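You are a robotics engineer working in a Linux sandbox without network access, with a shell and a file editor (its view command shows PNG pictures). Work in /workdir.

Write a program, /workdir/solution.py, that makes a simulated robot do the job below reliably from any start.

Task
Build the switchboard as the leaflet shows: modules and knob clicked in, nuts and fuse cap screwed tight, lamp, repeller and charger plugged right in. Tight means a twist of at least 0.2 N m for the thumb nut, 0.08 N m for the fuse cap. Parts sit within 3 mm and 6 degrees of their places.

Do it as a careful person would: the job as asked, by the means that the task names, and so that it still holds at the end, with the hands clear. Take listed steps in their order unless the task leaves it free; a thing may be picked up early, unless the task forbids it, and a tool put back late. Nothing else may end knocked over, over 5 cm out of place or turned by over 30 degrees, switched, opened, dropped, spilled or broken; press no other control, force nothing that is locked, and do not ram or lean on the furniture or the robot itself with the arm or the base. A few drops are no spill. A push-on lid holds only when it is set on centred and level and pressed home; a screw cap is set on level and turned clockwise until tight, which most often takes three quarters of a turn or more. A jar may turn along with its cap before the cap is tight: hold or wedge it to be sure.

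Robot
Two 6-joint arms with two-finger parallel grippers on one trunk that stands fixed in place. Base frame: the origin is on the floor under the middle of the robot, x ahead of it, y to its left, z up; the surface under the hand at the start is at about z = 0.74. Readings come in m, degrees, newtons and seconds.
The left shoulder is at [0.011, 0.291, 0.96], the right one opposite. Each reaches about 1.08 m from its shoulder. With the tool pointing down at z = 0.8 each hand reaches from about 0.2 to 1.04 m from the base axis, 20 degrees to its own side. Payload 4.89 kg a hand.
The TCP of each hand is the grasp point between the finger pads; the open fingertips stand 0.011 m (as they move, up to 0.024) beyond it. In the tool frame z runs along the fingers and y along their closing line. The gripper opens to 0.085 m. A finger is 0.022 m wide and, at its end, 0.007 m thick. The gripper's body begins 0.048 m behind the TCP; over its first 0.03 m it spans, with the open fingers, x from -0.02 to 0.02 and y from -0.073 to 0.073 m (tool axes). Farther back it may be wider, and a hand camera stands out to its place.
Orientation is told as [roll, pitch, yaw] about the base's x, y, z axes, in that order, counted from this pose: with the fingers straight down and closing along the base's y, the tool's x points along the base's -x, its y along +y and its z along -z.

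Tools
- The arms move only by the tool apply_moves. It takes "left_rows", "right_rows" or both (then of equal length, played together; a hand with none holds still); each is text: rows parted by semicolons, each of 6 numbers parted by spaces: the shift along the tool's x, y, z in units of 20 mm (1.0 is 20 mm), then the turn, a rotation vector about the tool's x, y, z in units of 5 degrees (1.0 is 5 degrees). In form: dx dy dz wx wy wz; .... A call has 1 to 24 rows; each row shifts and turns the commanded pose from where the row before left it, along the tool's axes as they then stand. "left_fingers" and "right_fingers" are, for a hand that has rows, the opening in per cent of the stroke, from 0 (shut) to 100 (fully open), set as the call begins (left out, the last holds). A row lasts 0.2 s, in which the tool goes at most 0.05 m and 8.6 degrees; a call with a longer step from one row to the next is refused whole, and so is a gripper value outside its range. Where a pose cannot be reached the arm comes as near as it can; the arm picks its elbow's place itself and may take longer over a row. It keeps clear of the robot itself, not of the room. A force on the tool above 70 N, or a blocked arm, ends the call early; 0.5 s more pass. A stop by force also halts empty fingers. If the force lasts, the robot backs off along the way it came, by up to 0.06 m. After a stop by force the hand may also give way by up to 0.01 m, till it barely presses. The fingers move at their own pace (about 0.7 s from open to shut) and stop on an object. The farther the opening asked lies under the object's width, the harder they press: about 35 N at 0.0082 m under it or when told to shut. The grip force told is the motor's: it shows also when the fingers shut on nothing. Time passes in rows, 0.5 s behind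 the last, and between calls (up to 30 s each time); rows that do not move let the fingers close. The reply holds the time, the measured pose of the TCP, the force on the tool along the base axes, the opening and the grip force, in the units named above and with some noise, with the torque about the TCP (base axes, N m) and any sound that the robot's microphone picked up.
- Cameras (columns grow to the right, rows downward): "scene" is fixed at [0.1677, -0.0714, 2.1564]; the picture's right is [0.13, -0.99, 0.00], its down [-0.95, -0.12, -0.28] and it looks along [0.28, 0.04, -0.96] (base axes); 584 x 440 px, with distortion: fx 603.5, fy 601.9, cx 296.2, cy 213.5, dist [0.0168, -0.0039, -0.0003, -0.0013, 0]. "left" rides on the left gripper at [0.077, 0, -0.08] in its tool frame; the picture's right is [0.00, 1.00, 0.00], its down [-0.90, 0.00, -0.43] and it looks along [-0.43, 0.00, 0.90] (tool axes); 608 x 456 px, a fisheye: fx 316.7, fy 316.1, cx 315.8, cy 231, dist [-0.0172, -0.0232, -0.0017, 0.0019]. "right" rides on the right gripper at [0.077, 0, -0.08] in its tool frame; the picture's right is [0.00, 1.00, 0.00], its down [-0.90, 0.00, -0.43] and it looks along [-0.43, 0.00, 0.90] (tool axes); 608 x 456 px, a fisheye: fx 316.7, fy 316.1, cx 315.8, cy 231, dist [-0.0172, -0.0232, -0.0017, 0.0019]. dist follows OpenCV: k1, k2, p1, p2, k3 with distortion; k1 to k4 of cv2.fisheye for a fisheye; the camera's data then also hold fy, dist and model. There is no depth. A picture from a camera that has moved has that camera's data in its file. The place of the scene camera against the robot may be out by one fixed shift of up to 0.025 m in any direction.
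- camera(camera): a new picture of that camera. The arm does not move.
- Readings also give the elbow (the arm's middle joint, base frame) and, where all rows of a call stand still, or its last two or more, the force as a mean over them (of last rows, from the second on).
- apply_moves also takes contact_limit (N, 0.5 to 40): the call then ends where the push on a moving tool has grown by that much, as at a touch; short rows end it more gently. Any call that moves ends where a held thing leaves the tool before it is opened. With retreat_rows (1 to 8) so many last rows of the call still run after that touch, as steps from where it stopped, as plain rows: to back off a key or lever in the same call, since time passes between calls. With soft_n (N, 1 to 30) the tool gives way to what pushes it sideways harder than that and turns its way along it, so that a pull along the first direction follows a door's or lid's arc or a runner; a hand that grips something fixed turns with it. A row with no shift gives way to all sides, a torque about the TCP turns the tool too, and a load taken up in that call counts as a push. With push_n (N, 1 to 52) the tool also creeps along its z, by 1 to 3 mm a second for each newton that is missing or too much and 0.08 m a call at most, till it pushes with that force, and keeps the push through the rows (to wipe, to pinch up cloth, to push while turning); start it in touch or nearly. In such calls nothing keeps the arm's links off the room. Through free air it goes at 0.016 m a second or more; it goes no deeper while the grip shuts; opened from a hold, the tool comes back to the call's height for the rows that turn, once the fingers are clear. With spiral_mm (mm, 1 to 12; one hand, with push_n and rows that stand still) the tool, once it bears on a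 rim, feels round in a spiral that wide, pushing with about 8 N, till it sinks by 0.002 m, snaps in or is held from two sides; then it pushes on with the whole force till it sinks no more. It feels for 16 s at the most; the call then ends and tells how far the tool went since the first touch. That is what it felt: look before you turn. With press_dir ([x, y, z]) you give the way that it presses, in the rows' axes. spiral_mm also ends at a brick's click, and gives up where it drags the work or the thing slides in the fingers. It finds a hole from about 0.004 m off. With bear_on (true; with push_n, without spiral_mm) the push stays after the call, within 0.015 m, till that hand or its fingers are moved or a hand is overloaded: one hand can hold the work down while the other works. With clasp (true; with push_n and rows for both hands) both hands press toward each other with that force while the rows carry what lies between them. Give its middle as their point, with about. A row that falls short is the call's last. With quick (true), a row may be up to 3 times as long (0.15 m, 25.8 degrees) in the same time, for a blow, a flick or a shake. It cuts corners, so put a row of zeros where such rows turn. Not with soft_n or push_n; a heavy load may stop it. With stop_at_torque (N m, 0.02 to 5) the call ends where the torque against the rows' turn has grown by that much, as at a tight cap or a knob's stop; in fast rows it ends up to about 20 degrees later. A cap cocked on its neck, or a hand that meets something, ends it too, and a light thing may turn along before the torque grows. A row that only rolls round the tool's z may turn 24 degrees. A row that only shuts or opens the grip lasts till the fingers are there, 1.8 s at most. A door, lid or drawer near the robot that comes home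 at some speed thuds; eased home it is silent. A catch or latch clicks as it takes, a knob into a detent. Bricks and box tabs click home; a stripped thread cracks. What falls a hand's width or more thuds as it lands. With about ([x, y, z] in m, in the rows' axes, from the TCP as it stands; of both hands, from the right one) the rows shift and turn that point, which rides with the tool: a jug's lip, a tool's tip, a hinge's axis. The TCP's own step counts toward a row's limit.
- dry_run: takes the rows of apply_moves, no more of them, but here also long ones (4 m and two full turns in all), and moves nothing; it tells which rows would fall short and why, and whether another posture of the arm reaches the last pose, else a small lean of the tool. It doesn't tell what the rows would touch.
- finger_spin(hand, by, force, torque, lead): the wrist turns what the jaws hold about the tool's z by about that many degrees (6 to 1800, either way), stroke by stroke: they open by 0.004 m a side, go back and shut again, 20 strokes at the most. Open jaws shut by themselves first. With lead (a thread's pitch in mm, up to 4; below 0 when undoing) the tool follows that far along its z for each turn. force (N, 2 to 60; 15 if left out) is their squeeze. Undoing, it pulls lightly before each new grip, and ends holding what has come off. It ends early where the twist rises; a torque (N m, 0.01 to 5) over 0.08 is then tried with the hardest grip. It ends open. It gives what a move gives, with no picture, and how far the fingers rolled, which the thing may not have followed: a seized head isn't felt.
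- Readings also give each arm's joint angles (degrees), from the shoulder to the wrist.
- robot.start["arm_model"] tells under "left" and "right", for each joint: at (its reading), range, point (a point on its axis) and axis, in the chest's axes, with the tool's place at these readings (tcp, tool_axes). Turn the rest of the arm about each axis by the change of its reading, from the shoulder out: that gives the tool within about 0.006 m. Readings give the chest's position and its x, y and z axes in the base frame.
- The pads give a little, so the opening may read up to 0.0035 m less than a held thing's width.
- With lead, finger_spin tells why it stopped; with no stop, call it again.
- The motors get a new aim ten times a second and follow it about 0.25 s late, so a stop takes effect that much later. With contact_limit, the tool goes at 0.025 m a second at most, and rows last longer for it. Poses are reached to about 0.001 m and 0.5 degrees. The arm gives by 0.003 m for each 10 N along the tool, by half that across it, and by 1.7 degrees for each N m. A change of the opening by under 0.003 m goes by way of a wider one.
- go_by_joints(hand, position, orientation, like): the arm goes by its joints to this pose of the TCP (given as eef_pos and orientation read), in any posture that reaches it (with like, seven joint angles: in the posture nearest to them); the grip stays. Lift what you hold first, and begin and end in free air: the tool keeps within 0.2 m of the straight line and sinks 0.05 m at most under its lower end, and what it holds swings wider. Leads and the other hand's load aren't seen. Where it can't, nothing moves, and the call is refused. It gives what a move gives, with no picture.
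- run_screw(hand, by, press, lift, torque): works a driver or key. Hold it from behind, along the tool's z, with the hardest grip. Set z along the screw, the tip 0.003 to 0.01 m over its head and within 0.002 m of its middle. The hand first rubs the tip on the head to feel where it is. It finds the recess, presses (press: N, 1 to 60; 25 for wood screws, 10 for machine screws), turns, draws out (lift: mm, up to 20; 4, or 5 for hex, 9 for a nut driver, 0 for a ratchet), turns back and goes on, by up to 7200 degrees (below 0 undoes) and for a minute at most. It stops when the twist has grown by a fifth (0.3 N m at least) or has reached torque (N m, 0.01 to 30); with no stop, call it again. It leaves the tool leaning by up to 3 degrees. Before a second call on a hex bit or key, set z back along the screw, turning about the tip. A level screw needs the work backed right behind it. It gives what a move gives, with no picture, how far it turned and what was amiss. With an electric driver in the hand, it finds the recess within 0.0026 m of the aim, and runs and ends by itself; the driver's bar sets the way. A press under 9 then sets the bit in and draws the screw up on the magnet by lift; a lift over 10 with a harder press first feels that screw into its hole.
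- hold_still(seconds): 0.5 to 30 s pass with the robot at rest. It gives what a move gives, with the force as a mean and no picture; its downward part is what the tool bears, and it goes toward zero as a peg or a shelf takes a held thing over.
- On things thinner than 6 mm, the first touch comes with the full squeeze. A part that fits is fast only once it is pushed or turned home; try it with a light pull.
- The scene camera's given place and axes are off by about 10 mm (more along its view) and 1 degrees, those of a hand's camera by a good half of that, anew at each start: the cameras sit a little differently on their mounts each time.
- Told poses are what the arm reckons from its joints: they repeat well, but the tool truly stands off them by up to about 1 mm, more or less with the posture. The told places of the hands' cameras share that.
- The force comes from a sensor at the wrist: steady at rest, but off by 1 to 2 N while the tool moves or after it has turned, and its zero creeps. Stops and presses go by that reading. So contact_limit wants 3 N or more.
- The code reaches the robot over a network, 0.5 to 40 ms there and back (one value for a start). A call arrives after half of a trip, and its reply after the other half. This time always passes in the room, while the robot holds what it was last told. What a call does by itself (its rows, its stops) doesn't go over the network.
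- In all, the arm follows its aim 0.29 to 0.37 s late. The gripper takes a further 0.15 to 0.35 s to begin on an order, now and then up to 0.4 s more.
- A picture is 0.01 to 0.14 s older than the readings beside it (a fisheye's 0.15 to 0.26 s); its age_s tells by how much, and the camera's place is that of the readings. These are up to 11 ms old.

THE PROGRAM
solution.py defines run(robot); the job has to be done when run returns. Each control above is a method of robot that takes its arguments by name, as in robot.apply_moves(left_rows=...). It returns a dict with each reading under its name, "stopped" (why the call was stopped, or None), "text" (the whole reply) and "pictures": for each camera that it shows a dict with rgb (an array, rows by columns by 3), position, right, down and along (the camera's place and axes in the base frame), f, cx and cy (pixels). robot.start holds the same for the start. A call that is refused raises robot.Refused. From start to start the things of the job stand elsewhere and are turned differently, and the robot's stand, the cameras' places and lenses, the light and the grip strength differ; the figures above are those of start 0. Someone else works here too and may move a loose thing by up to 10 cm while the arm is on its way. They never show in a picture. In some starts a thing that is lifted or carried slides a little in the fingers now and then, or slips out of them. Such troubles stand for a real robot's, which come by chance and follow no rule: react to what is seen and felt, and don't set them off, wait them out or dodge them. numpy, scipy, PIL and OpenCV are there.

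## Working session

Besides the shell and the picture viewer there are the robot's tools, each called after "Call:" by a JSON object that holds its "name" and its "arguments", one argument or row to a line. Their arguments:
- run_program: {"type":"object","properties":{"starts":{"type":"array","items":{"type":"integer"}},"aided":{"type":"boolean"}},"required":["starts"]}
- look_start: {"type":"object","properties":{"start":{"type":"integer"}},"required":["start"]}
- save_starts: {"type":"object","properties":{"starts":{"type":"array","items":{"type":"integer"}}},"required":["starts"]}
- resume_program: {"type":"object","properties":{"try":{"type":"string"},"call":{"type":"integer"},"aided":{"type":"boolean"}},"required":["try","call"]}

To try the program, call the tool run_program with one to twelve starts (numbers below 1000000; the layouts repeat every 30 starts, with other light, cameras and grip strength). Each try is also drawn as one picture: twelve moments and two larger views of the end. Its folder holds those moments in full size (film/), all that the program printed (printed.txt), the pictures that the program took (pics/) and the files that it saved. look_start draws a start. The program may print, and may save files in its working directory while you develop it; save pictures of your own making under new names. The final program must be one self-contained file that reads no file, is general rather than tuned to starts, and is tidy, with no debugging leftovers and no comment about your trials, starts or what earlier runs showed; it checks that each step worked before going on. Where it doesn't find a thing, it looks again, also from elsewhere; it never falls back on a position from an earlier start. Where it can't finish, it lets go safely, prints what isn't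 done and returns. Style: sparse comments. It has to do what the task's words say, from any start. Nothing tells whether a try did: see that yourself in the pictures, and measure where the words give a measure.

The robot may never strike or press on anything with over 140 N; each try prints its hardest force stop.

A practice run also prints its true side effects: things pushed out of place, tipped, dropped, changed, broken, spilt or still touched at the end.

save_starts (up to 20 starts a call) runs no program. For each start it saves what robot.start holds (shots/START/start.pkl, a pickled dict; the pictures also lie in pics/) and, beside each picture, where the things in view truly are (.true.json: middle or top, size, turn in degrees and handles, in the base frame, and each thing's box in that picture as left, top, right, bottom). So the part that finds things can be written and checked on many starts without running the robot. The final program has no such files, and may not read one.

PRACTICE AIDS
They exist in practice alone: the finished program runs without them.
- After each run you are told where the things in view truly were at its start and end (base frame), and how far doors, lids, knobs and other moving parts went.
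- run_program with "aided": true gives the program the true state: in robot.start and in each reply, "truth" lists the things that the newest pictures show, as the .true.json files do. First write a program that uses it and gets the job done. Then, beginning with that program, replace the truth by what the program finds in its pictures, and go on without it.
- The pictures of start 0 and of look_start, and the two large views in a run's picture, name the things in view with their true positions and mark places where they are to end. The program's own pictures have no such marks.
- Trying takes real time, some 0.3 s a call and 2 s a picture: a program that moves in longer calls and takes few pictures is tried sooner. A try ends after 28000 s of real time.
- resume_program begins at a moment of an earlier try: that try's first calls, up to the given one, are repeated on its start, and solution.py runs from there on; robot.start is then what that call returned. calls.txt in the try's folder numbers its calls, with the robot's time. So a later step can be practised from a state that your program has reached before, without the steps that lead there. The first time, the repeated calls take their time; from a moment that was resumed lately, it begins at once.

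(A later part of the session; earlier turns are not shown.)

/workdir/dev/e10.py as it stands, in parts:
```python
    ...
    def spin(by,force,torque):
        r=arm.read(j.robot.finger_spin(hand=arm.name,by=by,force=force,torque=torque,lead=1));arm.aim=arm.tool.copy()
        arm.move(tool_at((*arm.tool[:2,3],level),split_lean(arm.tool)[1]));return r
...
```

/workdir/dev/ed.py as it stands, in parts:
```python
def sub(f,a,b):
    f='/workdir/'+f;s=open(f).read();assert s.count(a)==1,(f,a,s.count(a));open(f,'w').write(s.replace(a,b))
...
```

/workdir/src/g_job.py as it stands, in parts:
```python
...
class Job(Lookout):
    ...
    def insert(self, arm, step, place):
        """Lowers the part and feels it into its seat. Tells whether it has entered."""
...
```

```bash
cd /workdir && cat src/f_look.py src/g_job.py
```

```text
# ---------------------------------------------------------------- looking round

class Lookout:
    """Takes the hand cameras round and keeps the knowledge of the bench up to date."""

    def __init__(self, robot):
        self.robot, self.bench = robot, Bench()
        self.left, self.right = Arm(robot, 'left'), Arm(robot, 'right')
        self.doubts, self.struck_out, self.phantoms = [], [], []
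        self.box_in_doubt, self.noted, self.bar = False, None, GOOD_MATCH

    def go(self, arm, goal, opening=None):
        for _ in range(2):
            if not arm.send(self.bench.route(arm, goal, opening or 0) + [goal] * 2, opening):
                raise Trouble(arm.reply['stopped'])
            arm.aim = arm.tool.copy()
            if gap(arm.tool, goal)[0] < 6 * MM:
                return
        raise Trouble('the arm fell short')

    def look_from(self, arm, T):
        self.go(arm, T, STROKE)
        return arm.look()

    def park(self, arm):
        self.go(arm, tool_at((0.4, 0.5 if arm is self.left else -0.34, 1.05)))

    def viewpoint(self, arm, point, yaws, distance):
        balls = hand_balls(round(STROKE), 0)
        for extra, yaw, dip in itertools.product((0, 0.02, 0.05, 0.09), yaws, (60, 48, 75, 38)):
            T = camera_on(point, distance + extra, yaw, dip)
            if (moved(T, balls)[:, 2].min() > BENCH_Z + 0.085
                    and self.bench.strain(arm, T, balls, self.bench.things, 0.012) is not None):
                return T, yaw
        raise Trouble('no place to look from')

    def viewpoints(self, arm, point, distance):
        ahead = heading(point - arm.base)
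        first, yaw = self.viewpoint(arm, point, ahead + np.array([45, 0, 90, -30, -60]), distance)
        second, _ = self.viewpoint(arm, point, yaw + np.array([-90, -70, -120, 90, -45, 45]), distance)
        return first, second

    def look_at(self, arm, point, distance):
        return [self.look_from(arm, T) for T in self.viewpoints(arm, point, distance)]

    def scan(self, arm, stations):
        views = [self.look_from(arm, camera_at((x, y, BENCH_Z + height), 0, dip)) for x, y, height, dip in stations]
        find_fingers(views)
        arm.white = bench_colour(views)
        return views

    def calibrate(self, arm, views):
        """Finds how the camera sits on the hand, from the box seen from three sides."""
        case = self.bench.the(BOX)
        ahead = heading(case.centre - arm.base)
        for yaws in ((-90, -60, -30), (0, -15, 15), (90, 60, 30)):
            views = [self.look_from(arm, self.viewpoint(arm, case.centre, ahead + np.array(yaws), 0.23)[0])] + views
        for reaches in ((12, 8, 5, 3), (3, 3)):
            case.pose, _ = fit(case.shape, on_bench(case.pose), views, (3, 3, 0.3, 0.1, 0.1, 2), reaches, mount=True)
            find_fingers(views)
            tell_from_twin(case, views, [])
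        case.pose = on_bench(case.pose)

    def survey(self):
        bench, left, right = self.bench, self.left, self.right
        for step, height in ((0, 0.35), (0.08, 0.42), (-0.05, 0.3)):
            wide = self.scan(left, [(x + step, y - step, height, 78) for x, y in
                                    ((0.62, 0), (0.62, 0.32), (0.4, 0.32), (0.4, 0))])
            bench.things = [find_leaflet(wide, [])]
            bench.things += find([BOX], wide, bench.things, bench.low, bench.high)
            if bench.the(BOX):
                break
        else:
            raise Trouble('the box is not to be found')
        self.calibrate(left, wide)
        self.park(left)
        near = self.scan(right, [(x, y, 0.29, 76 if x < 0.7 else 68) for x, y in
                                 ((0.36, -0.4), (0.55, -0.4), (0.74, -0.4), (0.74, -0.2), (0.55, -0.2), (0.36, -0.2))])
        bench.low = bench_corner(wide + near, bench.low)
        self.calibrate(right, near)
        self.park(right)
        for kinds, views in (([COVER, GRID], wide), ([TRAY], near), ([s.kind for s in STEPS if not s.kind.large], near)):
            bench.things += find(kinds, views, bench.things, bench.low, bench.high)

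    def review(self, arm, point):
        """Looks round a point: strikes out what is gone from there and looks for what is missing."""
        bench, large = self.bench, arm is self.left
        views = self.look_at(arm, np.r_[point[:2], BENCH_Z], 0.36 if large else 0.29)
        for thing in bench.loose():
            seen = best_views(views, thing.centre, 2)
            if thing.kind.large == large and len(seen) == 2 and norm((thing.centre - point)[:2]) < 0.15:
                if judge(thing, seen, bench.but(thing))[1] < 0.15:
                    bench.things.remove(thing)
        low, high = np.maximum(bench.low, point[:2] - 0.2), np.minimum(bench.high, point[:2] + 0.2)
        for any_way in (False, True):
            wanted = [kind for kind in bench.missing().elements() if kind.large == large]
            bench.things += find(wanted, views, bench.things + self.phantoms, low, high, any_way, self.bar)

    def note_box(self, arm):
        """Keeps views of the box as it is now, so as to tell later what has come to lie on it."""
        case = self.bench.the(BOX)
        views = self.look_at(arm, case.centre, 0.36 if arm is self.left else 0.27)
        self.sight_box(views)
        self.noted = views, case.pose

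    def search_box(self, arm, step):
        """Looks for a step's part on the box and close by it."""
        bench, case = self.bench, self.bench.the(BOX)
        unsure = [t for t in bench.loose() if t.kind is step.kind and bench.over_box(t)]
        bench.things = bench.but(*unsure)
        if bench.missing()[step.kind]:
            earlier, then = self.noted
            views = [self.look_from(arm, case.pose @ inverse(then) @ view.tool) for view in earlier]
            if not step.kind.large:
                self.sight_box(views)
            views = [Change(view, before, case.pose @ inverse(then)) for view, before in zip(views, earlier)]
            hints = [t.pose for t in unsure] + [up(case.pose @ seat_of(step), step.entry * s) for s in (0, 0.5, 1)]
            if thing := find_fallen(step.kind, views, bench.things, case.centre[:2] - 0.2, case.centre[:2] + 0.2, hints):
                bench.things.insert(0, thing)

    def strike_out(self, thing):
        """Gives up a thing's place. What fails twice at one spot only looks like it from afar."""
        self.bench.things.remove(thing)
        self.doubts.append(thing.centre)
        again = any(norm(t.centre - thing.centre) < 0.01 for t in self.struck_out)
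        (self.phantoms if again else self.struck_out).append(thing)

    def study(self, arm, thing):
        """Looks closely at a thing from two sides. Gives the views, or None if it isn't there."""
        others, spot = self.bench.but(thing), thing.centre
        try:
            views = self.look_at(arm, spot, 0.24 if thing.kind.large else 0.19)
        except Trouble:
            return self.strike_out(thing)
        rivals = [refine(thing, views, others)]
        if thing.kind is not FUSE and not self.bench.over_box(thing):
            masks = {view: unexplained(view, others) for view in views}
            search = [thing.kind], views, masks, others, [on_ground(others, spot, thing.foot - BENCH_Z)]
            span = 0.06 if thing.kind.large else 0.015
            rivals += guesses(*search, span)
            if max(rivals, key=lambda t: t.merit).support < 0.55:
                rivals += guesses(*search, span, True)
        if not (rivals := plausible(rivals, self.bar)):
            return self.strike_out(thing)
        thing.pose = rivals[0].pose
        if thing.kind in (KNOB, CAP) and 50 < thing.tilt < 130:
            for end in heading(thing.pose[:3, 2]) + np.array([0, 180]):
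                with contextlib.suppress(Trouble):
                    views.append(self.look_from(arm, self.viewpoint(arm, thing.centre, (end, end - 35, end + 35), 0.19)[0]))
        tell_from_twin(thing, views, others)
        thing.square_up(self.bench.the(BOX))
        return views

    def locate(self, arm, kind):
        """A loose thing of a kind, and close views of it."""
        side = np.sign(arm.base[1])
        places = [self.bench.the(BOX).centre, *plane((0.6, 0.4, 0.8), side * np.array([0.25, 0.45, 0.05, -0.15]),
                                                     BENCH_Z).transpose(1, 0, 2).reshape(-1, 3)]
        for _ in range(30):
            thing = next((t for t in self.bench.loose() if t.kind is kind), None)
            if self.doubts or (places and not thing):
                with contextlib.suppress(Trouble):
                    self.review(arm, (self.doubts or places).pop(0))
            elif thing and (views := self.study(arm, thing)):
                return thing, views
        self.phantoms, self.bar = [], FAIR_MATCH
        raise Trouble(f'the {kind.name} is not to be found')

    def sight_box(self, views, held=None):
        """Takes up the slight shifts of the box."""
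        whole = self.bench.assembly()
        T, support = fit(whole.shape, whole.pose, views, (3, 3, 1, 0.01, 0.01, 1), (12, 8, 5, 3), [held] * bool(held))
        self.box_in_doubt = support < 0.35
        if self.box_in_doubt:
            raise Trouble('the box is not where it was')
        self.bench.move_box(T)

    def find_box(self, arm):
        bench, whole = self.bench, self.bench.assembly()
        views = self.look_at(arm, whole.centre, 0.38)
        others = [t for t in bench.things if t.seat is None]
        for found in find([whole.kind], views, others, whole.centre[:2] - 0.2, whole.centre[:2] + 0.2):
            bench.move_box(on_bench(found.pose))
        self.sight_box(self.look_at(arm, bench.the(BOX).centre, 0.26))


# ---------------------------------------------------------------- the job

# The squeeze (N), the twist to ask for and the least that will do (N m).
TIGHTEN = {NUT: (40, 0.32, 0.23), CAP: (22, 0.16, 0.11)}
TOUCH, FEEL, HOME = 4, 8, 24  # N


def entered(step, height):
    return height < (4 if step.kind.large else step.entry - 2) * MM


def begun(step, thing, place):
    """Whether a thing has already entered its seat."""
    turned = gap(thing.pose, place)[1] if thing.kind.period else thing.tilt
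    off = (thing.pose - place)[:3, 3]
    return norm(off[:2]) < 2.5 * MM and turned < 8 and entered(step, off[2]) and off[2] < 8 * MM


class Job(Lookout):
    def __init__(self, robot):
        super().__init__(robot)
        self.done = {}

    def grip(self, arm, thing, plan, views):
        grasp, before = plan.grasp, thing.pose
        self.bench.tried.append(grasp)
        self.go(arm, up(before @ grasp.pose, 35), grasp.width + 2 * plan.slack)
        view, others = arm.look(), self.bench.but(thing)
        last = refine(copy.copy(thing), [view], others, (8, 5, 3), (3, 3, 0.5, 1, 1, 5))
        if last.support + max(last.likeness, 0) / 3 < 0.33 or norm(last.centre - thing.centre) > 4 * MM:
            raise Trouble(f'the {thing.kind.name} has moved')
        refine(thing, views + [view] * 2, others, (5, 3))
        thing.square_up(self.bench.the(BOX))
        if gap(before, thing.pose)[1] > 8 or not arm.posture(thing.pose @ grasp.pose):
            thing.pose = shift(*thing.centre - apply(before, thing.shape.centre)) @ before
        T = thing.pose @ grasp.pose
        arm.settle(up(T, 28))
        arm.move(T, contact_limit=6)
        if gap(arm.tool, T)[0] > 3 * MM:
            raise Trouble('something is in the way of the fingers')
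        arm.fingers(0)
        if abs(arm.width - grasp.width) > 4:
            raise Trouble(f'the fingers missed the {thing.kind.name}')
        off = inverse(arm.tool) @ T
        arm.held, arm.hold = thing, pose(rotation(rotvec(off) * EY), off[:3, 3] * (1, 0, 1)) @ inverse(grasp.pose)
        arm.taken_from = thing.pose

    def let_go(self, arm, slack):
        arm.held = None
        arm.fingers(arm.width + 2 * slack)
        arm.rest()
        arm.lift(55)

    def set_down(self, arm, place, slack):
        thing = arm.held
        arm.lift(30)
        self.go(arm, up(place, 40) @ inverse(arm.hold))
        arm.move(up(arm.aim, -47), 0.003, contact_limit=3.5)
        thing.pose = arm.tool @ arm.hold
        self.let_go(arm, slack)

    def check_hold(self, arm, view, trust):
        """Measures how the part lies in the fingers: as it was taken, sunk a little, or slid any way."""
        thing, start = arm.held, arm.tool @ arm.hold
        firm = fit(thing.shape, start, [view], (0.4, 0.3, 0.1, 0.05, 0.1, 0.1), (8, 5, 3), axes=arm.tool)
        sunk = fit(thing.shape, start, [view], (0.1, 0.1, 5, 0.1, 0.1, 0.1), (14, 8, 5, 3))
        slid = fit(thing.shape, start, [view], (5, 0.3, 5, 0.05, 8, 0.1), (24, 14, 8, 5, 3), axes=arm.tool)
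        (thing.pose, support), _ = max((firm, 0), (sunk, 0.025), (slid, trust), key=lambda f: f[0][1] - f[1])
        arm.hold = inverse(arm.tool) @ thing.pose
        if support < 0.3 and thing.kind is not FUSE:
            raise Trouble(f'the {thing.kind.name} lies askew in the fingers')

    def take_aim(self, arm, step, seat, trust):
        """Holds the part over its seat and looks at both. Gives the pose where it belongs."""
        bench, host = self.bench, self.bench.the(step.host)
        arm.lift(30)
        self.go(arm, up(bench.the(BOX).pose @ seat, step.entry + 12) @ inverse(arm.hold))
        view = arm.look()
        self.check_hold(arm, view, trust)
        self.sight_box([view], arm.held)
        local = inverse(host.seat) @ seat
        mouth = host.shape.near(up(local, step.entry)[:3, 3], step.kind.shape.radius + 0.02)
        seen, _ = fit(mouth, host.pose, [view], (0.5, 0.5, 0.05, 0.01, 0.01, 0.1), (4, 3), bench.but(host))
        play = ((seen - host.pose) @ local)[:2, 3].clip(-0.7 * MM, 0.7 * MM)
        return shift(*play) @ host.pose @ local

    def insert(self, arm, step, place):
        """Lowers the part and feels it into its seat. Tells whether it has entered."""
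        def height():
            return 0 if arm.clicked else (arm.tool @ arm.hold - place)[2, 3]

        arm.settle(up(place, step.entry + 5) @ inverse(arm.hold))
        arm.clicked = False
        arm.move(up(arm.aim, -step.entry - 9), 0.003, contact_limit=TOUCH)
        if height() > min(step.entry / 2, 6) * MM:
            arm.press(FEEL, spiral_mm=4)
        guided = 'two sides' in (arm.reply['stopped'] or '')
        return entered(step, height() - guided * 1.5 * MM)

    def bring_in(self, arm, step, seat):
        thing = arm.held
        for trust in (0.1 if step.kind.large else 0.2, 0.1, 0.1):
            place = self.take_aim(arm, step, seat, trust)
            if not self.bench.ways(arm, up(place, 2) @ inverse(arm.hold), round(arm.width), [1], self.bench.but(thing), -MM):
                raise Trouble(f'the {thing.kind.name} has slid too far in the fingers')
            if self.insert(arm, step, place):
                return
        raise Trouble(f'the {thing.kind.name} does not go in')

    def tighten(self, arm, kind, place):
        """Runs a part down its thread and tightens it."""
        def spin(by, force, torque):
            stopped = arm.read(self.robot.finger_spin(hand=arm.name, by=by, force=force, torque=torque, lead=1))['stopped']
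            arm.aim = arm.tool.copy()
            arm.move(tool_at((*arm.tool[:2, 3], level), split_lean(arm.tool)[1]))
            slipped = re.search(r'about ([\d.]+) N m', stopped or '')
            return float(slipped[1]) if slipped else torque * ('torque asked' in (stopped or ''))

        arm.held = None
        squeeze, ample, least = TIGHTEN[kind]
        level = up(place @ grasps(kind, True)[0].pose, 2)[2, 3]
        for _ in range(5):
            if spin(800, 15, 0.08) and any(spin(45, squeeze, torque) >= least for torque in (ample, least)):
                return
        raise Trouble(f'the {kind.name} does not come tight')

    def prod(self, arm, thing):
        """Presses on top of a part with the shut fingertips, if they can get at it."""
        tips = Grasp(tool_at(thing.shape.corners[:, 2].max() * EZ), 0, 0, 0)
        turns = [thing.pose @ turn(EZ, yaw) for yaw in range(0, 360, 90)]
        _, place, slack = self.bench.best_place(arm, tips, turns, self.bench.but(thing))
        if slack:
            arm.fingers(0)
            self.go(arm, up(place @ tips.pose, 25))
            arm.move(up(arm.aim, -30), 0.003, contact_limit=TOUCH)
            if gap(arm.tool, place @ tips.pose)[0] < 12 * MM:
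                arm.press(HOME + 4)
            arm.lift(40)

    def clicks_owed(self, *parts):
        """How many catches, of the fitted parts and these, have not been heard to take, or have let go since."""
        return sum(t.kind in CLICKING for t in (*parts, *self.done.values())) - self.left.clicks - self.right.clicks

    def press_home(self, arm, thing):
        """Presses a part, then those round it, while clicks are owed. Tells whether the part itself is fast."""
        def loose():
            return thing.kind in CLICKING and not arm.clicked and self.clicks_owed(thing) > 0

        for part in sorted((thing, *self.done.values()), key=lambda t: norm(t.centre - thing.centre)):
            if part.kind in (*CLICKING, CAP) and self.clicks_owed(thing) > (part is not thing and loose()):
                self.prod(arm, part)
        return not loose()

    def sits(self, thing, seat, views):
        """Whether the views show a thing right down in its seat."""
        self.sight_box(views, thing)
        if thing.kind is FUSE:
            return all(holds_fuse(self.bench.the(FUSE_MODULE), view) for view in views)
        due, others = Thing(thing.kind, self.bench.the(BOX).pose @ seat), self.bench.but(thing)
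        seen = refine(copy.copy(due), views, others, (12, 8, 5, 3), (0.05, 0.05, 1, 1, 1, 1))
        if thing.kind is GRID:
            tell_from_twin(seen, views, others)
        off = (seen.centre - due.centre) / MM
        return seen.support > 0.3 and off[2] < 2.2 and norm(off) < 4 and gap(seen.pose, due.pose)[1] < 5

    def accept(self, arm, step, thing, seat):
        """Counts a step as done if its part is heard and seen to be home."""
        view = arm.look()
        if self.press_home(arm, thing) and (self.sits(thing, seat, [view])
                                            or self.sits(thing, seat, self.look_at(arm, thing.centre, 0.22))):
            thing.pose, thing.seat, self.done[step] = self.bench.the(BOX).pose @ seat, seat, thing
        return step in self.done

    def fit_in(self, arm, step, plan):
        thing, case = arm.held, self.bench.the(BOX)
        seat = min(step.kind.alike(seat_of(step)), key=lambda T: gap(case.pose @ T, plan.place)[1])
        on_thread = step.kind in TIGHTEN and begun(step, thing, case.pose @ seat)
        if not on_thread:
            self.bring_in(arm, step, seat)
        if step.kind in TIGHTEN:
            if not on_thread or (thing.pose - case.pose @ seat)[2, 3] > 3 * MM:
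                arm.press(FEEL)
                arm.press(5, turn_by=min(120, 165 - arm.roll))
                arm.rest()
            thing.pose = case.pose @ seat
            self.tighten(arm, step.kind, thing.pose)
        elif step.kind is not FUSE:
            arm.press(FEEL if step.kind.large else HOME)
        thing.pose = case.pose @ seat
        self.let_go(arm, plan.leaving_slack if arm.held else 0)
        if not self.accept(arm, step, thing, seat):
            raise Trouble(f'the {thing.kind.name} is not home in its seat')

    def attempt(self, arm, step):
        bench, case = self.bench, self.bench.the(BOX)
        if self.box_in_doubt:
            self.find_box(arm)
        if self.noted:
            self.search_box(arm, step)
        else:
            self.note_box(arm)
        thing, views = self.locate(arm, step.kind)
        places = step.kind.alike(case.pose @ seat_of(step))
        if entered_seats := [s for s in step.kind.alike(seat_of(step)) if begun(step, thing, case.pose @ s)]:
            if step.kind not in TIGHTEN and self.accept(arm, step, thing, entered_seats[0]):
                return
            places = [thing.pose]
        if plan := bench.plan(arm, thing, places, True):
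            self.grip(arm, thing, plan, views)
            self.fit_in(arm, step, plan)
        elif plan := not (entered_seats or step.kind.large) and bench.detour(arm, thing, places):
            self.grip(arm, thing, plan, views)
            self.set_down(arm, plan.place, plan.leaving_slack)
        else:
            bench.things.append(bench.things.pop(bench.things.index(thing)))
            self.make_room(arm, thing)

    def make_room(self, arm, thing):
        """Sets aside the nearest loose neighbour of a thing, or else the thing itself."""
        bench = self.bench
        for other in sorted(bench.loose(), key=lambda t: norm(t.centre - thing.centre))[1:] + [thing]:
            if norm(other.centre - thing.centre) < 0.1 and not other.kind.large and (views := self.study(arm, other)):
                if plan := bench.aside(arm, other):
                    self.grip(arm, other, plan, views)
                    return self.set_down(arm, plan.place, plan.leaving_slack)
        raise Trouble(f'the {thing.kind.name} cannot be taken')

    def recover(self, arm):
        """Gets the hand clear, and sets down what it still holds."""
        with contextlib.suppress(Trouble):
            if arm.held:
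                self.set_down(arm, *self.bench.refuge(arm))
                return
        if arm.held:
            with contextlib.suppress(Trouble):
                arm.move(up(arm.tool, -150), 0.004, contact_limit=TOUCH)
                arm.held.pose = arm.tool @ arm.hold
        if arm.lost:
            self.bench.things.remove(arm.lost)
            self.doubts += [arm.tool[:3, 3], arm.taken_from[:3, 3]]
            arm.lost = None
        self.let_go(arm, 3)

    def carry_out(self, arm, step):
        trouble, arm.clicked = f'the {step.kind.name} cannot be brought upright', False
        self.noted, self.bar, self.bench.tried = None, GOOD_MATCH, []
        for _ in range(10):
            try:
                self.attempt(arm, step)
            except (Trouble, self.robot.Refused) as error:
                trouble = error
                self.recover(arm)
            if step in self.done:
                return
        raise Trouble(trouble)

    def inspect(self):
        """Looks the board over, and counts as not done what has come out of its seat."""
        views = self.look_at(self.right, self.bench.the(COVER).centre, 0.25)
        for step, thing in list(self.done.items()):
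            if step.kind in (NUT, KNOB, CAP, *PLUGS) and not self.sits(thing, thing.seat, views):
                self.done.pop(step).seat = None

    def work(self):
        to_do = [step for step in STEPS if step not in self.done]
        for arm, steps in itertools.groupby(to_do, lambda s: self.left if s.kind.large else self.right):
            for step in steps:
                self.carry_out(arm, step)
            if len(self.done) == len(STEPS):
                self.inspect()
            self.park(arm)

    def build(self):
        self.survey()
        for _ in range(2):
            self.work()


def run(robot):
    job = Job(robot)
    try:
        job.build()
    except (Trouble, robot.Refused) as trouble:
        print(f'Stopped: {trouble}')
        for arm in (job.left, job.right):
            with contextlib.suppress(Trouble, robot.Refused):
                job.park(arm)
    left_over = [step.kind.name for step in STEPS if step not in job.done]
    print('Not fitted: ' + ', '.join(left_over) if left_over else 'All parts are fitted.')
    if job.clicks_owed() > 0:
        print(f'{job.clicks_owed()} of the fitted parts may not be clicked in.')
```

```bash
cd /workdir && cat dev/t19.py && cat dev/e0.py && cat dev/e8.py && cat dev/harness.py && cat dev/build.py
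```

```text
from lib import *
import lib
for run in ('035_start110','035_start88','035_start99'):
    j=state(run);b=j.bench;t=b.the(FUSE);arm=j.right
    places=FUSE.alike(b.the(BOX).pose@seat_of(STEPS[13]))
    t0=time.time();lying=b.stops(arm,t,LYING[:2])
    print(run,len(grasps(FUSE,True)))
    for T,p in zip(lying,b.plans(arm,t,lying,places,True)):
        if p:print(six(T).round(),'%.2f'%p.cost,six(p.grasp.pose).round(1),p.slack,p.leaving_slack,six(p.place@p.grasp.pose).round())
    print(time.time()-t0)
# recovery test: the harness itself lets some parts fall on the way to the box
STRICT=True;SHARE=(.7,.3)
_go=Lookout.go;_R={};_SEEN=set()
def _g(j,arm,goal,opening=None):
    if arm.held and _sys._getframe(1).f_code.co_name=='take_aim':
        step=_sys._getframe(1).f_locals['step']
        rng=_R.setdefault(0,np.random.default_rng(int(j.robot.start['pictures']['scene']['rgb'].sum())))
        if step not in _SEEN:
            _SEEN.add(step)
            if rng.random()<SHARE[not step.kind.large]*(1.7 if STEPS.index(step)>10 else 1):
                path=j.bench.route(arm,goal,0);n=min(len(path),int(len(path)*rng.uniform(.45,1.05)))
                arm.send(path[:n]);t=arm.held;w=arm.width
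                event('DROP %s at %s'%(t.kind.name,f1(apply(inverse(j.bench.the(BOX).pose),(arm.tool@arm.hold)[:3,3])*1e3)))
                arm.held=None;arm.fingers(w+8);arm.move(up(arm.aim,35));arm.held=t;arm.fingers(0)
    return _go(j,arm,goal,opening)
Lookout.go=_g
SHARE=(.5,.2)
# the box seems to have been moved once
_go2=Lookout.go;_B={}
def _take(j,arm,step,seat,trust):
    rng=_B.setdefault('r',np.random.default_rng(int(j.robot.start['pictures']['left']['rgb'].sum())))
    if STEPS.index(step)==_B.setdefault('k',int(rng.integers(0,19))) and not _B.get('d'):
        _B['d']=1;c=j.bench.the(BOX);a=rng.uniform(0,6.3);d=rng.uniform(.015,.08)*np.array([np.cos(a),np.sin(a),0])
        event('SHIFT '+f1(d*1e3));j.bench.move_box(shift(*d)@c.pose@turn(EZ,rng.uniform(-15,15)))
wrapm(Job,'take_aim',before=_take)
wrapm(Lookout,'find_box',lambda r,j,a:event('refound '+f1(six(j.bench.the(BOX).pose)[[0,1,5]])))
import pickle as _pk, time as _time, base64 as _b64, traceback as _tb
np.set_printoptions(precision=2,suppress=True,linewidth=170)
STATE=None;STRICT=False
#STATE
KN={k.name:k for k in list(globals().values()) if isinstance(k,Kind)}
PICS=[];CHK={};LOGF=open('log.txt','w')
def six(T):return np.r_[T[:3,3]*1e3,Rotation.from_matrix(T[:3,:3]).as_euler('xyz',degrees=True)]
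class Spy:
    place=None
    def __init__(s,r):
        s.r=r;s.n=STATE['n'] if STATE else 0;s.start=STATE['start'] if STATE else r.start;s.truth=None;s.loud=False;s.Refused=r.Refused
    def __getattr__(s,name):
        def f(**k):
            o=getattr(s.r,name)(**k);s.n+=1
            if o.get('truth'):s.truth=o['truth']
            h=k.get('hand') or ('left' if 'left_rows' in k else 'right')
            if name!='camera':
                extra=[l for l in o['text'].split('\n') if l.strip() and not l.startswith(('clock','left_','right_','chest','stops so')) and 'joints allow' not in l]
                line=f"{s.n} t{o['clock']:.0f} {h[0]} {name if name!='apply_moves' else ''} { {a:(b.count(';')+1 if 'rows' in a else np.round(b,2).tolist()) for a,b in k.items() if a!='hand'} } p{np.array(o[h+'_eef_pos'])*1e3} o{o[h+'_orientation']} F{o[h+'_force']} M{o[h+'_torque']} w{o[h+'_grip_width']*1e3:.1f} g{o[h+'_finger_force']} {extra or ''}"
            else:line=f'{s.n} camera {k} pic {len(PICS)}'
            print(line,file=LOGF,flush=True)
            if s.loud:print(line)
            return o
        return f
_look=Arm.look
def _l(arm):
    v=_look(arm);p={k:x for k,x in v.picture.items() if k!='rgb'};p.update(tool=arm.tool.copy(),arm=arm.name,width=arm.width,call=arm.robot.n,mount=arm.mount,white=arm.white,truth=arm.robot.truth,
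      things=[(t.kind.name,arm.tool@arm.hold if t is arm.held else t.pose.copy()) for t in JOB.bench.things],held=JOB.bench.things.index(arm.held) if arm.held else None);v.number=len(PICS);PICS.append(p);return v
Arm.look=_l
def checkpoint(name):
    j=JOB;st={k:v for k,v in j.robot.start.items() if k not in('truth',)};st['pictures']={c:{k:v for k,v in p.items() if k!='rgb'} for c,p in st['pictures'].items()}
    CHK[name]=dict(n=j.robot.n,start=st,things=[(t.kind.name,{k:copy.deepcopy(v) for k,v in vars(t).items() if k not in('kind','shape','tried')}) for t in j.bench.things],lim=(j.bench.low,j.bench.high),done={STEPS.index(s):j.bench.things.index(t) for s,t in j.done.items()},
        arms={a.name:({k:copy.deepcopy(v) for k,v in vars(a).items() if k not in('robot','held','reply','lost')},j.bench.things.index(a.held) if a.held else None) for a in(j.left,j.right)})
    print('CHK',name,j.robot.n,file=LOGF,flush=True)
def begin(robot):
    global JOB,SPY
    SPY=Spy(robot);JOB=j=Job(SPY)
    if STATE:
        for n,d in STATE['things']:t=Thing(KN[n],d['pose']);vars(t).update(d);j.bench.things.append(t)
        j.bench.low=STATE["lim"][0];j.done={STEPS[s]:j.bench.things[t] for s,t in STATE['done'].items()}
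        for a in(j.left,j.right):d,h=STATE['arms'][a.name];vars(a).update(d);a.held=None if h is None else j.bench.things[h]
    return j
def note(*a):print('#',*a,file=LOGF,flush=True)
def f1(v):return ' '.join('%.1f'%x for x in v)
def wrapm(C,name,after=None,before=None):
    f=getattr(C,name)
    def g(*a,**k):
        if before:before(*a,**k)
        t0=_time.process_time();r=f(*a,**k)
        if after:after(r,*a,**k)
        if _time.process_time()-t0>20 and name in('plan','detour','review'):note('slow',name,round(_time.process_time()-t0))
        return r
    setattr(C,name,g)
import sys as _sys
_fit=fit
def fit(shape,start,views,*a,**k):
    T,s=_fit(shape,start,views,*a,**k);c=_sys._getframe(1).f_code.co_name
    if c in('check_hold','sight_box','take_aim','calibrate'):
        ax=k.get('axes');ax=start if ax is None else pose(ax[:3,:3],start[:3,3]);note(' fit',c,[v.number for v in views],f1(six(inverse(ax)@T@inverse(start)@ax)),'s%.2f'%s)
    return T,s
_refine=refine
def refine(t,views,*a,**k):
    P=t.pose;_refine(t,views,*a,**k);c=_sys._getframe(1).f_code.co_name
    if c in('study','grip','sits'):note(' refine',c,t.kind.name,[v.number for v in views],f1(six(inverse(P)@t.pose)),'s%.2f l%.2f'%(t.support,t.likeness))
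    return t
EVENTS=[]
def event(s):EVENTS.append(f'{SPY.n}:{s}');note('EVENT',s)
def _plan(p,*a):note(' plan',p and ('cost %.2f lean %.0f w%s slack %s/%s'%(p.cost,angle(p.grasp.pose[:3,2],-EZ),p.grasp.width,p.slack,p.leaving_slack),f1(six(p.grasp.pose)),f1(six(p.place))))
wrapm(Bench,'plan',_plan)
wrapm(Bench,'detour',lambda r,b,arm,t,p:event('detour '+t.kind.name+' FAILS'*(not r)))
wrapm(Job,'attempt',before=lambda j,arm,s:(note('STEP',STEPS.index(s),s.kind.name),checkpoint(f's{STEPS.index(s)}') if f's{STEPS.index(s)}' not in CHK else 0))
wrapm(Job,'recover',before=lambda j,arm:event('TROUBLE '+str(_sys.exc_info()[1])[:110]))
wrapm(Job,'insert',lambda r,j,arm,s,p:(note(' insert',r,'clicked'*arm.clicked,f1(six(inverse(p)@arm.tool@arm.hold))),r or event('no entry '+s.kind.name)),lambda j,arm,s,p:setattr(SPY,'place',(arm,p)))
_co=Job.attempt
def _att(j,arm,s,N=collections.Counter()):
    N[s]+=1
    if len(EVENTS)>2 and len({e.split(':')[1] for e in EVENTS[-3:]})==1 and 'TROUBLE' in EVENTS[-1]:raise RuntimeError('same trouble thrice')
    if any('not to be found' in e for e in EVENTS[-1:]) and STRICT:raise RuntimeError('not found thrice')
    return _co(j,arm,s)
Job.attempt=_att
import warnings;warnings.simplefilter('ignore',UserWarning)
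wrapm(Job,'let_go',before=lambda *a:setattr(SPY,'place',None))
wrapm(Job,'prod',lambda r,j,arm,t:event('prod %s -> %d'%(t.kind.name,j.left.clicks+j.right.clicks)))
wrapm(Job,'sits',lambda r,j,t,*a:r or event('does not sit '+t.kind.name))
wrapm(Lookout,'review',lambda r,j,arm,p:event('review %s -> %d things'%(f1(p*1e3),len(j.bench.things))))
wrapm(Lookout,'study',lambda r,j,arm,t:note(' study',t.kind.name,f1(six(t.pose))) if r else event('gone '+t.kind.name))
_ff=find_fallen
def find_fallen(kind,views,others,low,high,hints):
    t=_ff(kind,views,others,low,high,hints);FALLS.append(dict(kind=kind.name,views=[v.number for v in views],before=[v.number for v in JOB.noted[0]],then=JOB.noted[1],hints=hints,things=[(t.kind.name,t.pose,t.seat) for t in others],found=t and t.pose,n=SPY.n))
    event('on box %s %s'%([v.number for v in views],t and f1(six(inverse(JOB.bench.the(BOX).pose)@t.pose))+' s%d l%d'%(100*t.support,100*t.likeness)));return t
FALLS=[]
wrapm(Lookout,'survey',lambda r,j:[note(t.kind.name,f1(six(t.pose))) for t in j.bench.things])
wrapm(Arm,'read',lambda r,arm,*a:SPY.place and arm is SPY.place[0] and note('   at',f1(six(inverse(SPY.place[1])@arm.tool@arm.hold))))
_run=run
def main(j):
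    global Job
    if STATE:j.survey=lambda:None
    J=Job;Job=lambda r:j
    try:_run(j.robot)
    finally:Job=J
def run(robot):
    t0=_time.time();j=begin(robot)
    try:main(j)
    except Exception:print(_tb.format_exc()[-900:] if 'thrice' not in _tb.format_exc()[-40:] else 'thrice')
    checkpoint('end');print('calls',SPY.n,'pics',len(PICS),'real %.0f cpu %.0f'%(_time.time()-t0,_time.process_time()),len(EVENTS),'events','MB',__import__('resource').getrusage(0).ru_maxrss//1024)
    _pk.dump(CHK,open('chk.pkl','wb'));_pk.dump(FALLS,open('falls.pkl','wb'))
    _pk.dump(PICS,open('pics.pkl','wb'))
"""build.py [exp.py [run_folder checkpoint]]"""
import glob,sys,pickle,base64
src=''.join(open(f).read() for f in sorted(glob.glob('/workdir/src/*.py')))
if len(sys.argv)>1:
    h=open('/workdir/dev/harness.py').read()
    if len(sys.argv)>2:
        c=pickle.load(open(f'/workdir/runs/{sys.argv[2]}/chk.pkl','rb'))[sys.argv[3]];print('resume at call',c['n'])
        h=h.replace('#STATE','STATE=_pk.loads(_b64.b64decode(%r))'%base64.b64encode(pickle.dumps(c)))
    src+='\n\n'+h+open(sys.argv[1]).read()
open('/workdir/solution.py','w').write(src)
```

```bash
cd /workdir && cat dev/ed.py && head -30 dev/e10.py && cat dev/ev.sh dev/lm.sh && python - <<'E'
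import sys;sys.path.insert(0,'/workdir/dev')
from ed import *
sub('src/g_job.py',"any(spin(45, squeeze, torque) >= least for torque in (ample, least))","any(spin(45, squeeze, torque) >= least for torque in (ample, ample, least))")
E
grep -n "ample" src/g_job.py; python dev/build.py; ls runs | tail -5
```

```text
def sub(f,a,b):
    f='/workdir/'+f;s=open(f).read();assert s.count(a)==1,(f,a,s.count(a));open(f,'w').write(s.replace(a,b))
def between(f,a,b,new):
    f='/workdir/'+f;s=open(f).read();assert s.count(a)==1,(f,a,s.count(a));i=s.index(a);j=s.index(b,i) if b else len(s);open(f,'w').write(s[:i]+new+s[j:])
# torque against angle for the nuts and the cap
_ALL=list(STEPS)
def _work(j):
    for i in(0,7,10,11,12,13,15):
        s=STEPS[i]
        if s in j.done:continue
        arm=j.left if s.kind.large else j.right
        j.carry_out(arm,s)
        if i<11 or i==15:j.park(arm)
Job.work=_work
_tight=Job.tighten;_N=[]
def _t(j,arm,kind,place):
    def yaw():
        arm.look();c=[q for q in SPY.truth if q['name']==kind.name and norm((np.array(q['centre'])-place[:3,3])[:2])<.01]
        return int(c[0]['yaw']) if c else 999
    def spin(by,force,torque):
        r=arm.read(j.robot.finger_spin(hand=arm.name,by=by,force=force,torque=torque,lead=1));arm.aim=arm.tool.copy()
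        arm.move(tool_at((*arm.tool[:2,3],level),split_lean(arm.tool)[1]));return r
    _N.append(kind);arm.held=None;level=up(place@grasps(kind,True)[0].pose,2)[2,3]
    for _ in range(5):
        if spin(800,15,.08)['stopped']:break
    y0=yaw();out=[kind.name,'y0',y0,'box',round(heading(j.bench.the(BOX).pose[:3,0]))]
    if len(_N)>1:
        sq,ample,least=TIGHTEN[kind];r=spin(45,sq,ample);out.append('spin%s:%d'%('S' if r['stopped'] else '-',wrap(y0-yaw())))
    arm.move(arm.aim@turn(EZ,-60-arm.roll) if arm.roll>-60 else arm.aim);arm.rest();arm.fingers(0);out.append('g%.0f'%arm.reply['right_finger_force'])
    for tq in (.06,.1,.15,.2,.25,.3,.35,.4,.5):
        r0=arm.roll;ok=arm.send([arm.aim@turn(EZ,i+1) for i in range(16)],stop_at_torque=tq);d=arm.roll-r0;snd='CRACK'*('crack' in arm.reply['text']);arm.aim=arm.tool.copy()
        out.append('%s%s/%.0f:%d%s'%(tq,'-' if ok else 'S',d,wrap(y0-yaw()),snd))
    for tq in(.4,.6):
        r=spin(45,60,tq);out.append('spin %s %s:%d%s'%(tq,(r['stopped'] or '')[-26:],wrap(y0-yaw()),'CRACK'*('crack' in r['text'])))
#!/bin/bash
for r in /workdir/runs/$1*; do echo "== $(basename $r): $(awk '/^[0-9]/{n=$1} /EVENT/{if(/review.*22 things/||/slipped out/&&d){d=0;next}; d=/DROP/; sub(/# EVENT /,""); sub(/TROUBLE the /,"!"); sub(/TROUBLE /,"!"); gsub(/\.[0-9]/,""); sub(/review.*->/,"rev"); sub(/ things/,""); sub(/on box \[[0-9, ]*\]/,"box"); sub(/ at .*/,""); sub(/thumb /,""); printf "%s:%s; ", n, $0}' $r/log.txt | cut -c1-${2:-900})"; done
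#!/bin/bash
/workdir/dev/lg.sh $1 $2 $3 ${4:-260} | grep -v "# at"
122:        squeeze, ample, least = TIGHTEN[kind]
125:            if spin(800, 15, 0.08) and any(spin(45, squeeze, torque) >= least for torque in (ample, ample, least)):
035_start98
035_start99
036_start100
036_start112
036_start95
```

```bash
cd /workdir && for r in runs/034_start*/ runs/036_start*/; do echo $r; grep finger_spin $r/log.txt | grep -v "'by': 800" | sed -E "s/ p\[.*\] w([0-9.]+) g([0-9.]+)/ /" | cut -c1-330 | head -4; done | cut -c1-260 | head -70
```

```text
runs/034_start101/
360 t876 r finger_spin {'by': 45, 'force': 40, 'torque': 0.32, 'lead': 1}  ['fingers rolled: 45.0', 'strokes: 2']
362 t890 r finger_spin {'by': 45, 'force': 40, 'torque': 0.23, 'lead': 1}  ['fingers rolled: 1.0', 'strokes: 2', 'stopped: the twist at the wrist rose to the torque asked for']
399 t1129 r finger_spin {'by': 45, 'force': 40, 'torque': 0.32, 'lead': 1}  ['fingers rolled: 45.0', 'strokes: 2']
401 t1144 r finger_spin {'by': 45, 'force': 40, 'torque': 0.23, 'lead': 1}  ['fingers rolled: 18.0', 'strokes: 2', 'stopped: the twist at the wrist rose to the torque asked for']
runs/034_start114/
393 t941 r finger_spin {'by': 45, 'force': 40, 'torque': 0.32, 'lead': 1}  ['fingers rolled: 16.0', 'strokes: 2', 'stopped: the twist at the wrist rose to the torque asked for']
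430 t1181 r finger_spin {'by': 45, 'force': 40, 'torque': 0.32, 'lead': 1}  ['fingers rolled: 7.0', 'strokes: 2', 'stopped: the twist at the wrist rose to the torque asked for']
557 t1511 r finger_spin {'by': 45, 'force': 22, 'torque': 0.16, 'lead': 1}  ['fingers rolled: 7.0', 'strokes: 2', 'stopped: the twist at the wrist rose to the torque asked for']
runs/034_start117/
397 t919 r finger_spin {'by': 45, 'force': 40, 'torque': 0.32, 'lead': 1}  ['fingers rolled: 23.0', 'strokes: 2', 'stopped: the twist at the wrist rose to the torque asked for']
434 t1153 r finger_spin {'by': 45, 'force': 40, 'torque': 0.32, 'lead': 1}  ['fingers rolled: 8.0', 'strokes: 2', 'stopped: the twist at the wrist rose to the torque asked for']
518 t1379 r finger_spin {'by': 45, 'force': 22, 'torque': 0.16, 'lead': 1}  ['fingers rolled: 8.0', 'strokes: 2', 'stopped: the twist at the wrist rose to the torque asked for']
runs/034_start118/
416 t1018 r finger_spin {'by': 45, 'force': 40, 'torque': 0.32, 'lead': 1}  ['fingers rolled: 45.0', 'strokes: 2']
418 t1033 r finger_spin {'by': 45, 'force': 40, 'torque': 0.23, 'lead': 1}  ['fingers rolled: 7.0', 'strokes: 2', 'stopped: the twist at the wrist rose to the torque asked for']
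471 t1304 r finger_spin {'by': 45, 'force': 40, 'torque': 0.32, 'lead': 1}  ['fingers rolled: 45.0', 'strokes: 2']
473 t1319 r finger_spin {'by': 45, 'force': 40, 'torque': 0.23, 'lead': 1}  ['fingers rolled: 7.0', 'strokes: 2', 'stopped: the twist at the wrist rose to the torque asked for']
runs/034_start119/
410 t1000 r finger_spin {'by': 45, 'force': 40, 'torque': 0.32, 'lead': 1}  ['fingers rolled: 16.0', 'strokes: 2', 'stopped: the twist at the wrist rose to the torque asked for']
447 t1238 r finger_spin {'by': 45, 'force': 40, 'torque': 0.32, 'lead': 1}  ['fingers rolled: 7.0', 'strokes: 2', 'stopped: the twist at the wrist rose to the torque asked for']
533 t1487 r finger_spin {'by': 45, 'force': 22, 'torque': 0.16, 'lead': 1}  ['fingers rolled: 12.0', 'strokes: 2', 'stopped: the twist at the wrist rose to the torque asked for']
runs/034_start91/
405 t980 r finger_spin {'by': 45, 'force': 40, 'torque': 0.32, 'lead': 1}  ['fingers rolled: 16.0', 'strokes: 2', 'stopped: the twist at the wrist rose to the torque asked for']
443 t1222 r finger_spin {'by': 45, 'force': 40, 'torque': 0.32, 'lead': 1}  ['fingers rolled: 16.0', 'strokes: 2', 'stopped: the twist at the wrist rose to the torque asked for']
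528 t1467 r finger_spin {'by': 45, 'force': 22, 'torque': 0.16, 'lead': 1}  ['fingers rolled: 7.0', 'strokes: 2', 'stopped: the twist at the wrist rose to the torque asked for']
runs/034_start94/
393 t948 r finger_spin {'by': 45, 'force': 40, 'torque': 0.32, 'lead': 1}  ['fingers rolled: 23.0', 'strokes: 2', 'stopped: the twist at the wrist rose to the torque asked for']
429 t1196 r finger_spin {'by': 45, 'force': 40, 'torque': 0.32, 'lead': 1}  ['fingers rolled: 23.0', 'strokes: 2', 'stopped: the twist at the wrist rose to the torque asked for']
515 t1453 r finger_spin {'by': 45, 'force': 22, 'torque': 0.16, 'lead': 1}  ['fingers rolled: 12.0', 'strokes: 2', 'stopped: the twist at the wrist rose to the torque asked for']
runs/034_start95/
390 t927 r finger_spin {'by': 45, 'force': 40, 'torque': 0.32, 'lead': 1}  ['fingers rolled: 16.0', 'strokes: 2', 'stopped: the twist at the wrist rose to the torque asked for']
426 t1163 r finger_spin {'by': 45, 'force': 40, 'torque': 0.32, 'lead': 1}  ['fingers rolled: 7.0', 'strokes: 2', 'stopped: the twist at the wrist rose to the torque asked for']
515 t1417 r finger_spin {'by': 45, 'force': 22, 'torque': 0.16, 'lead': 1}  ['fingers rolled: 7.0', 'strokes: 2', 'stopped: the twist at the wrist rose to the torque asked for']
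runs/036_start100/
168 t510 r finger_spin {'by': 45, 'force': 60, 'torque': 0.4, 'lead': 1}  ['fingers rolled: 45.0', 'strokes: 1']
171 t519 r finger_spin {'by': 45, 'force': 60, 'torque': 0.6, 'lead': 1}  ['fingers rolled: 45.0', 'strokes: 1']
239 t811 r finger_spin {'by': 45, 'force': 40, 'torque': 0.32, 'lead': 1}  ['fingers rolled: 45.0', 'strokes: 1']
263 t844 r finger_spin {'by': 45, 'force': 60, 'torque': 0.4, 'lead': 1}  ['fingers rolled: 45.0', 'strokes: 1']
runs/036_start112/
172 t484 r finger_spin {'by': 45, 'force': 60, 'torque': 0.4, 'lead': 1}  ['fingers rolled: 45.0', 'strokes: 1']
175 t492 r finger_spin {'by': 45, 'force': 60, 'torque': 0.6, 'lead': 1}  ['fingers rolled: 45.0', 'strokes: 1']
215 t724 r finger_spin {'by': 45, 'force': 40, 'torque': 0.32, 'lead': 1}  ['fingers rolled: 23.0', 'strokes: 2', 'stopped: the twist at the wrist rose to the torque asked for']
239 t752 r finger_spin {'by': 45, 'force': 60, 'torque': 0.4, 'lead': 1}  ['fingers rolled: 45.0', 'strokes: 1']
runs/036_start95/
274 t716 r finger_spin {'by': 45, 'force': 60, 'torque': 0.4, 'lead': 1}  ['fingers rolled: 0.0', 'strokes: 2', 'stopped: the twist at the wrist rose to the torque asked for']
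277 t724 r finger_spin {'by': 45, 'force': 60, 'torque': 0.6, 'lead': 1}  ['fingers rolled: 45.0', 'strokes: 1']
317 t959 r finger_spin {'by': 45, 'force': 40, 'torque': 0.32, 'lead': 1}  ['fingers rolled: 8.0', 'strokes: 2', 'stopped: the twist at the wrist rose to the torque asked for']
341 t995 r finger_spin {'by': 45, 'force': 60, 'torque': 0.4, 'lead': 1}  ['fingers rolled: 0.0', 'strokes: 2', 'stopped: the twist at the wrist rose to the torque asked for']
```

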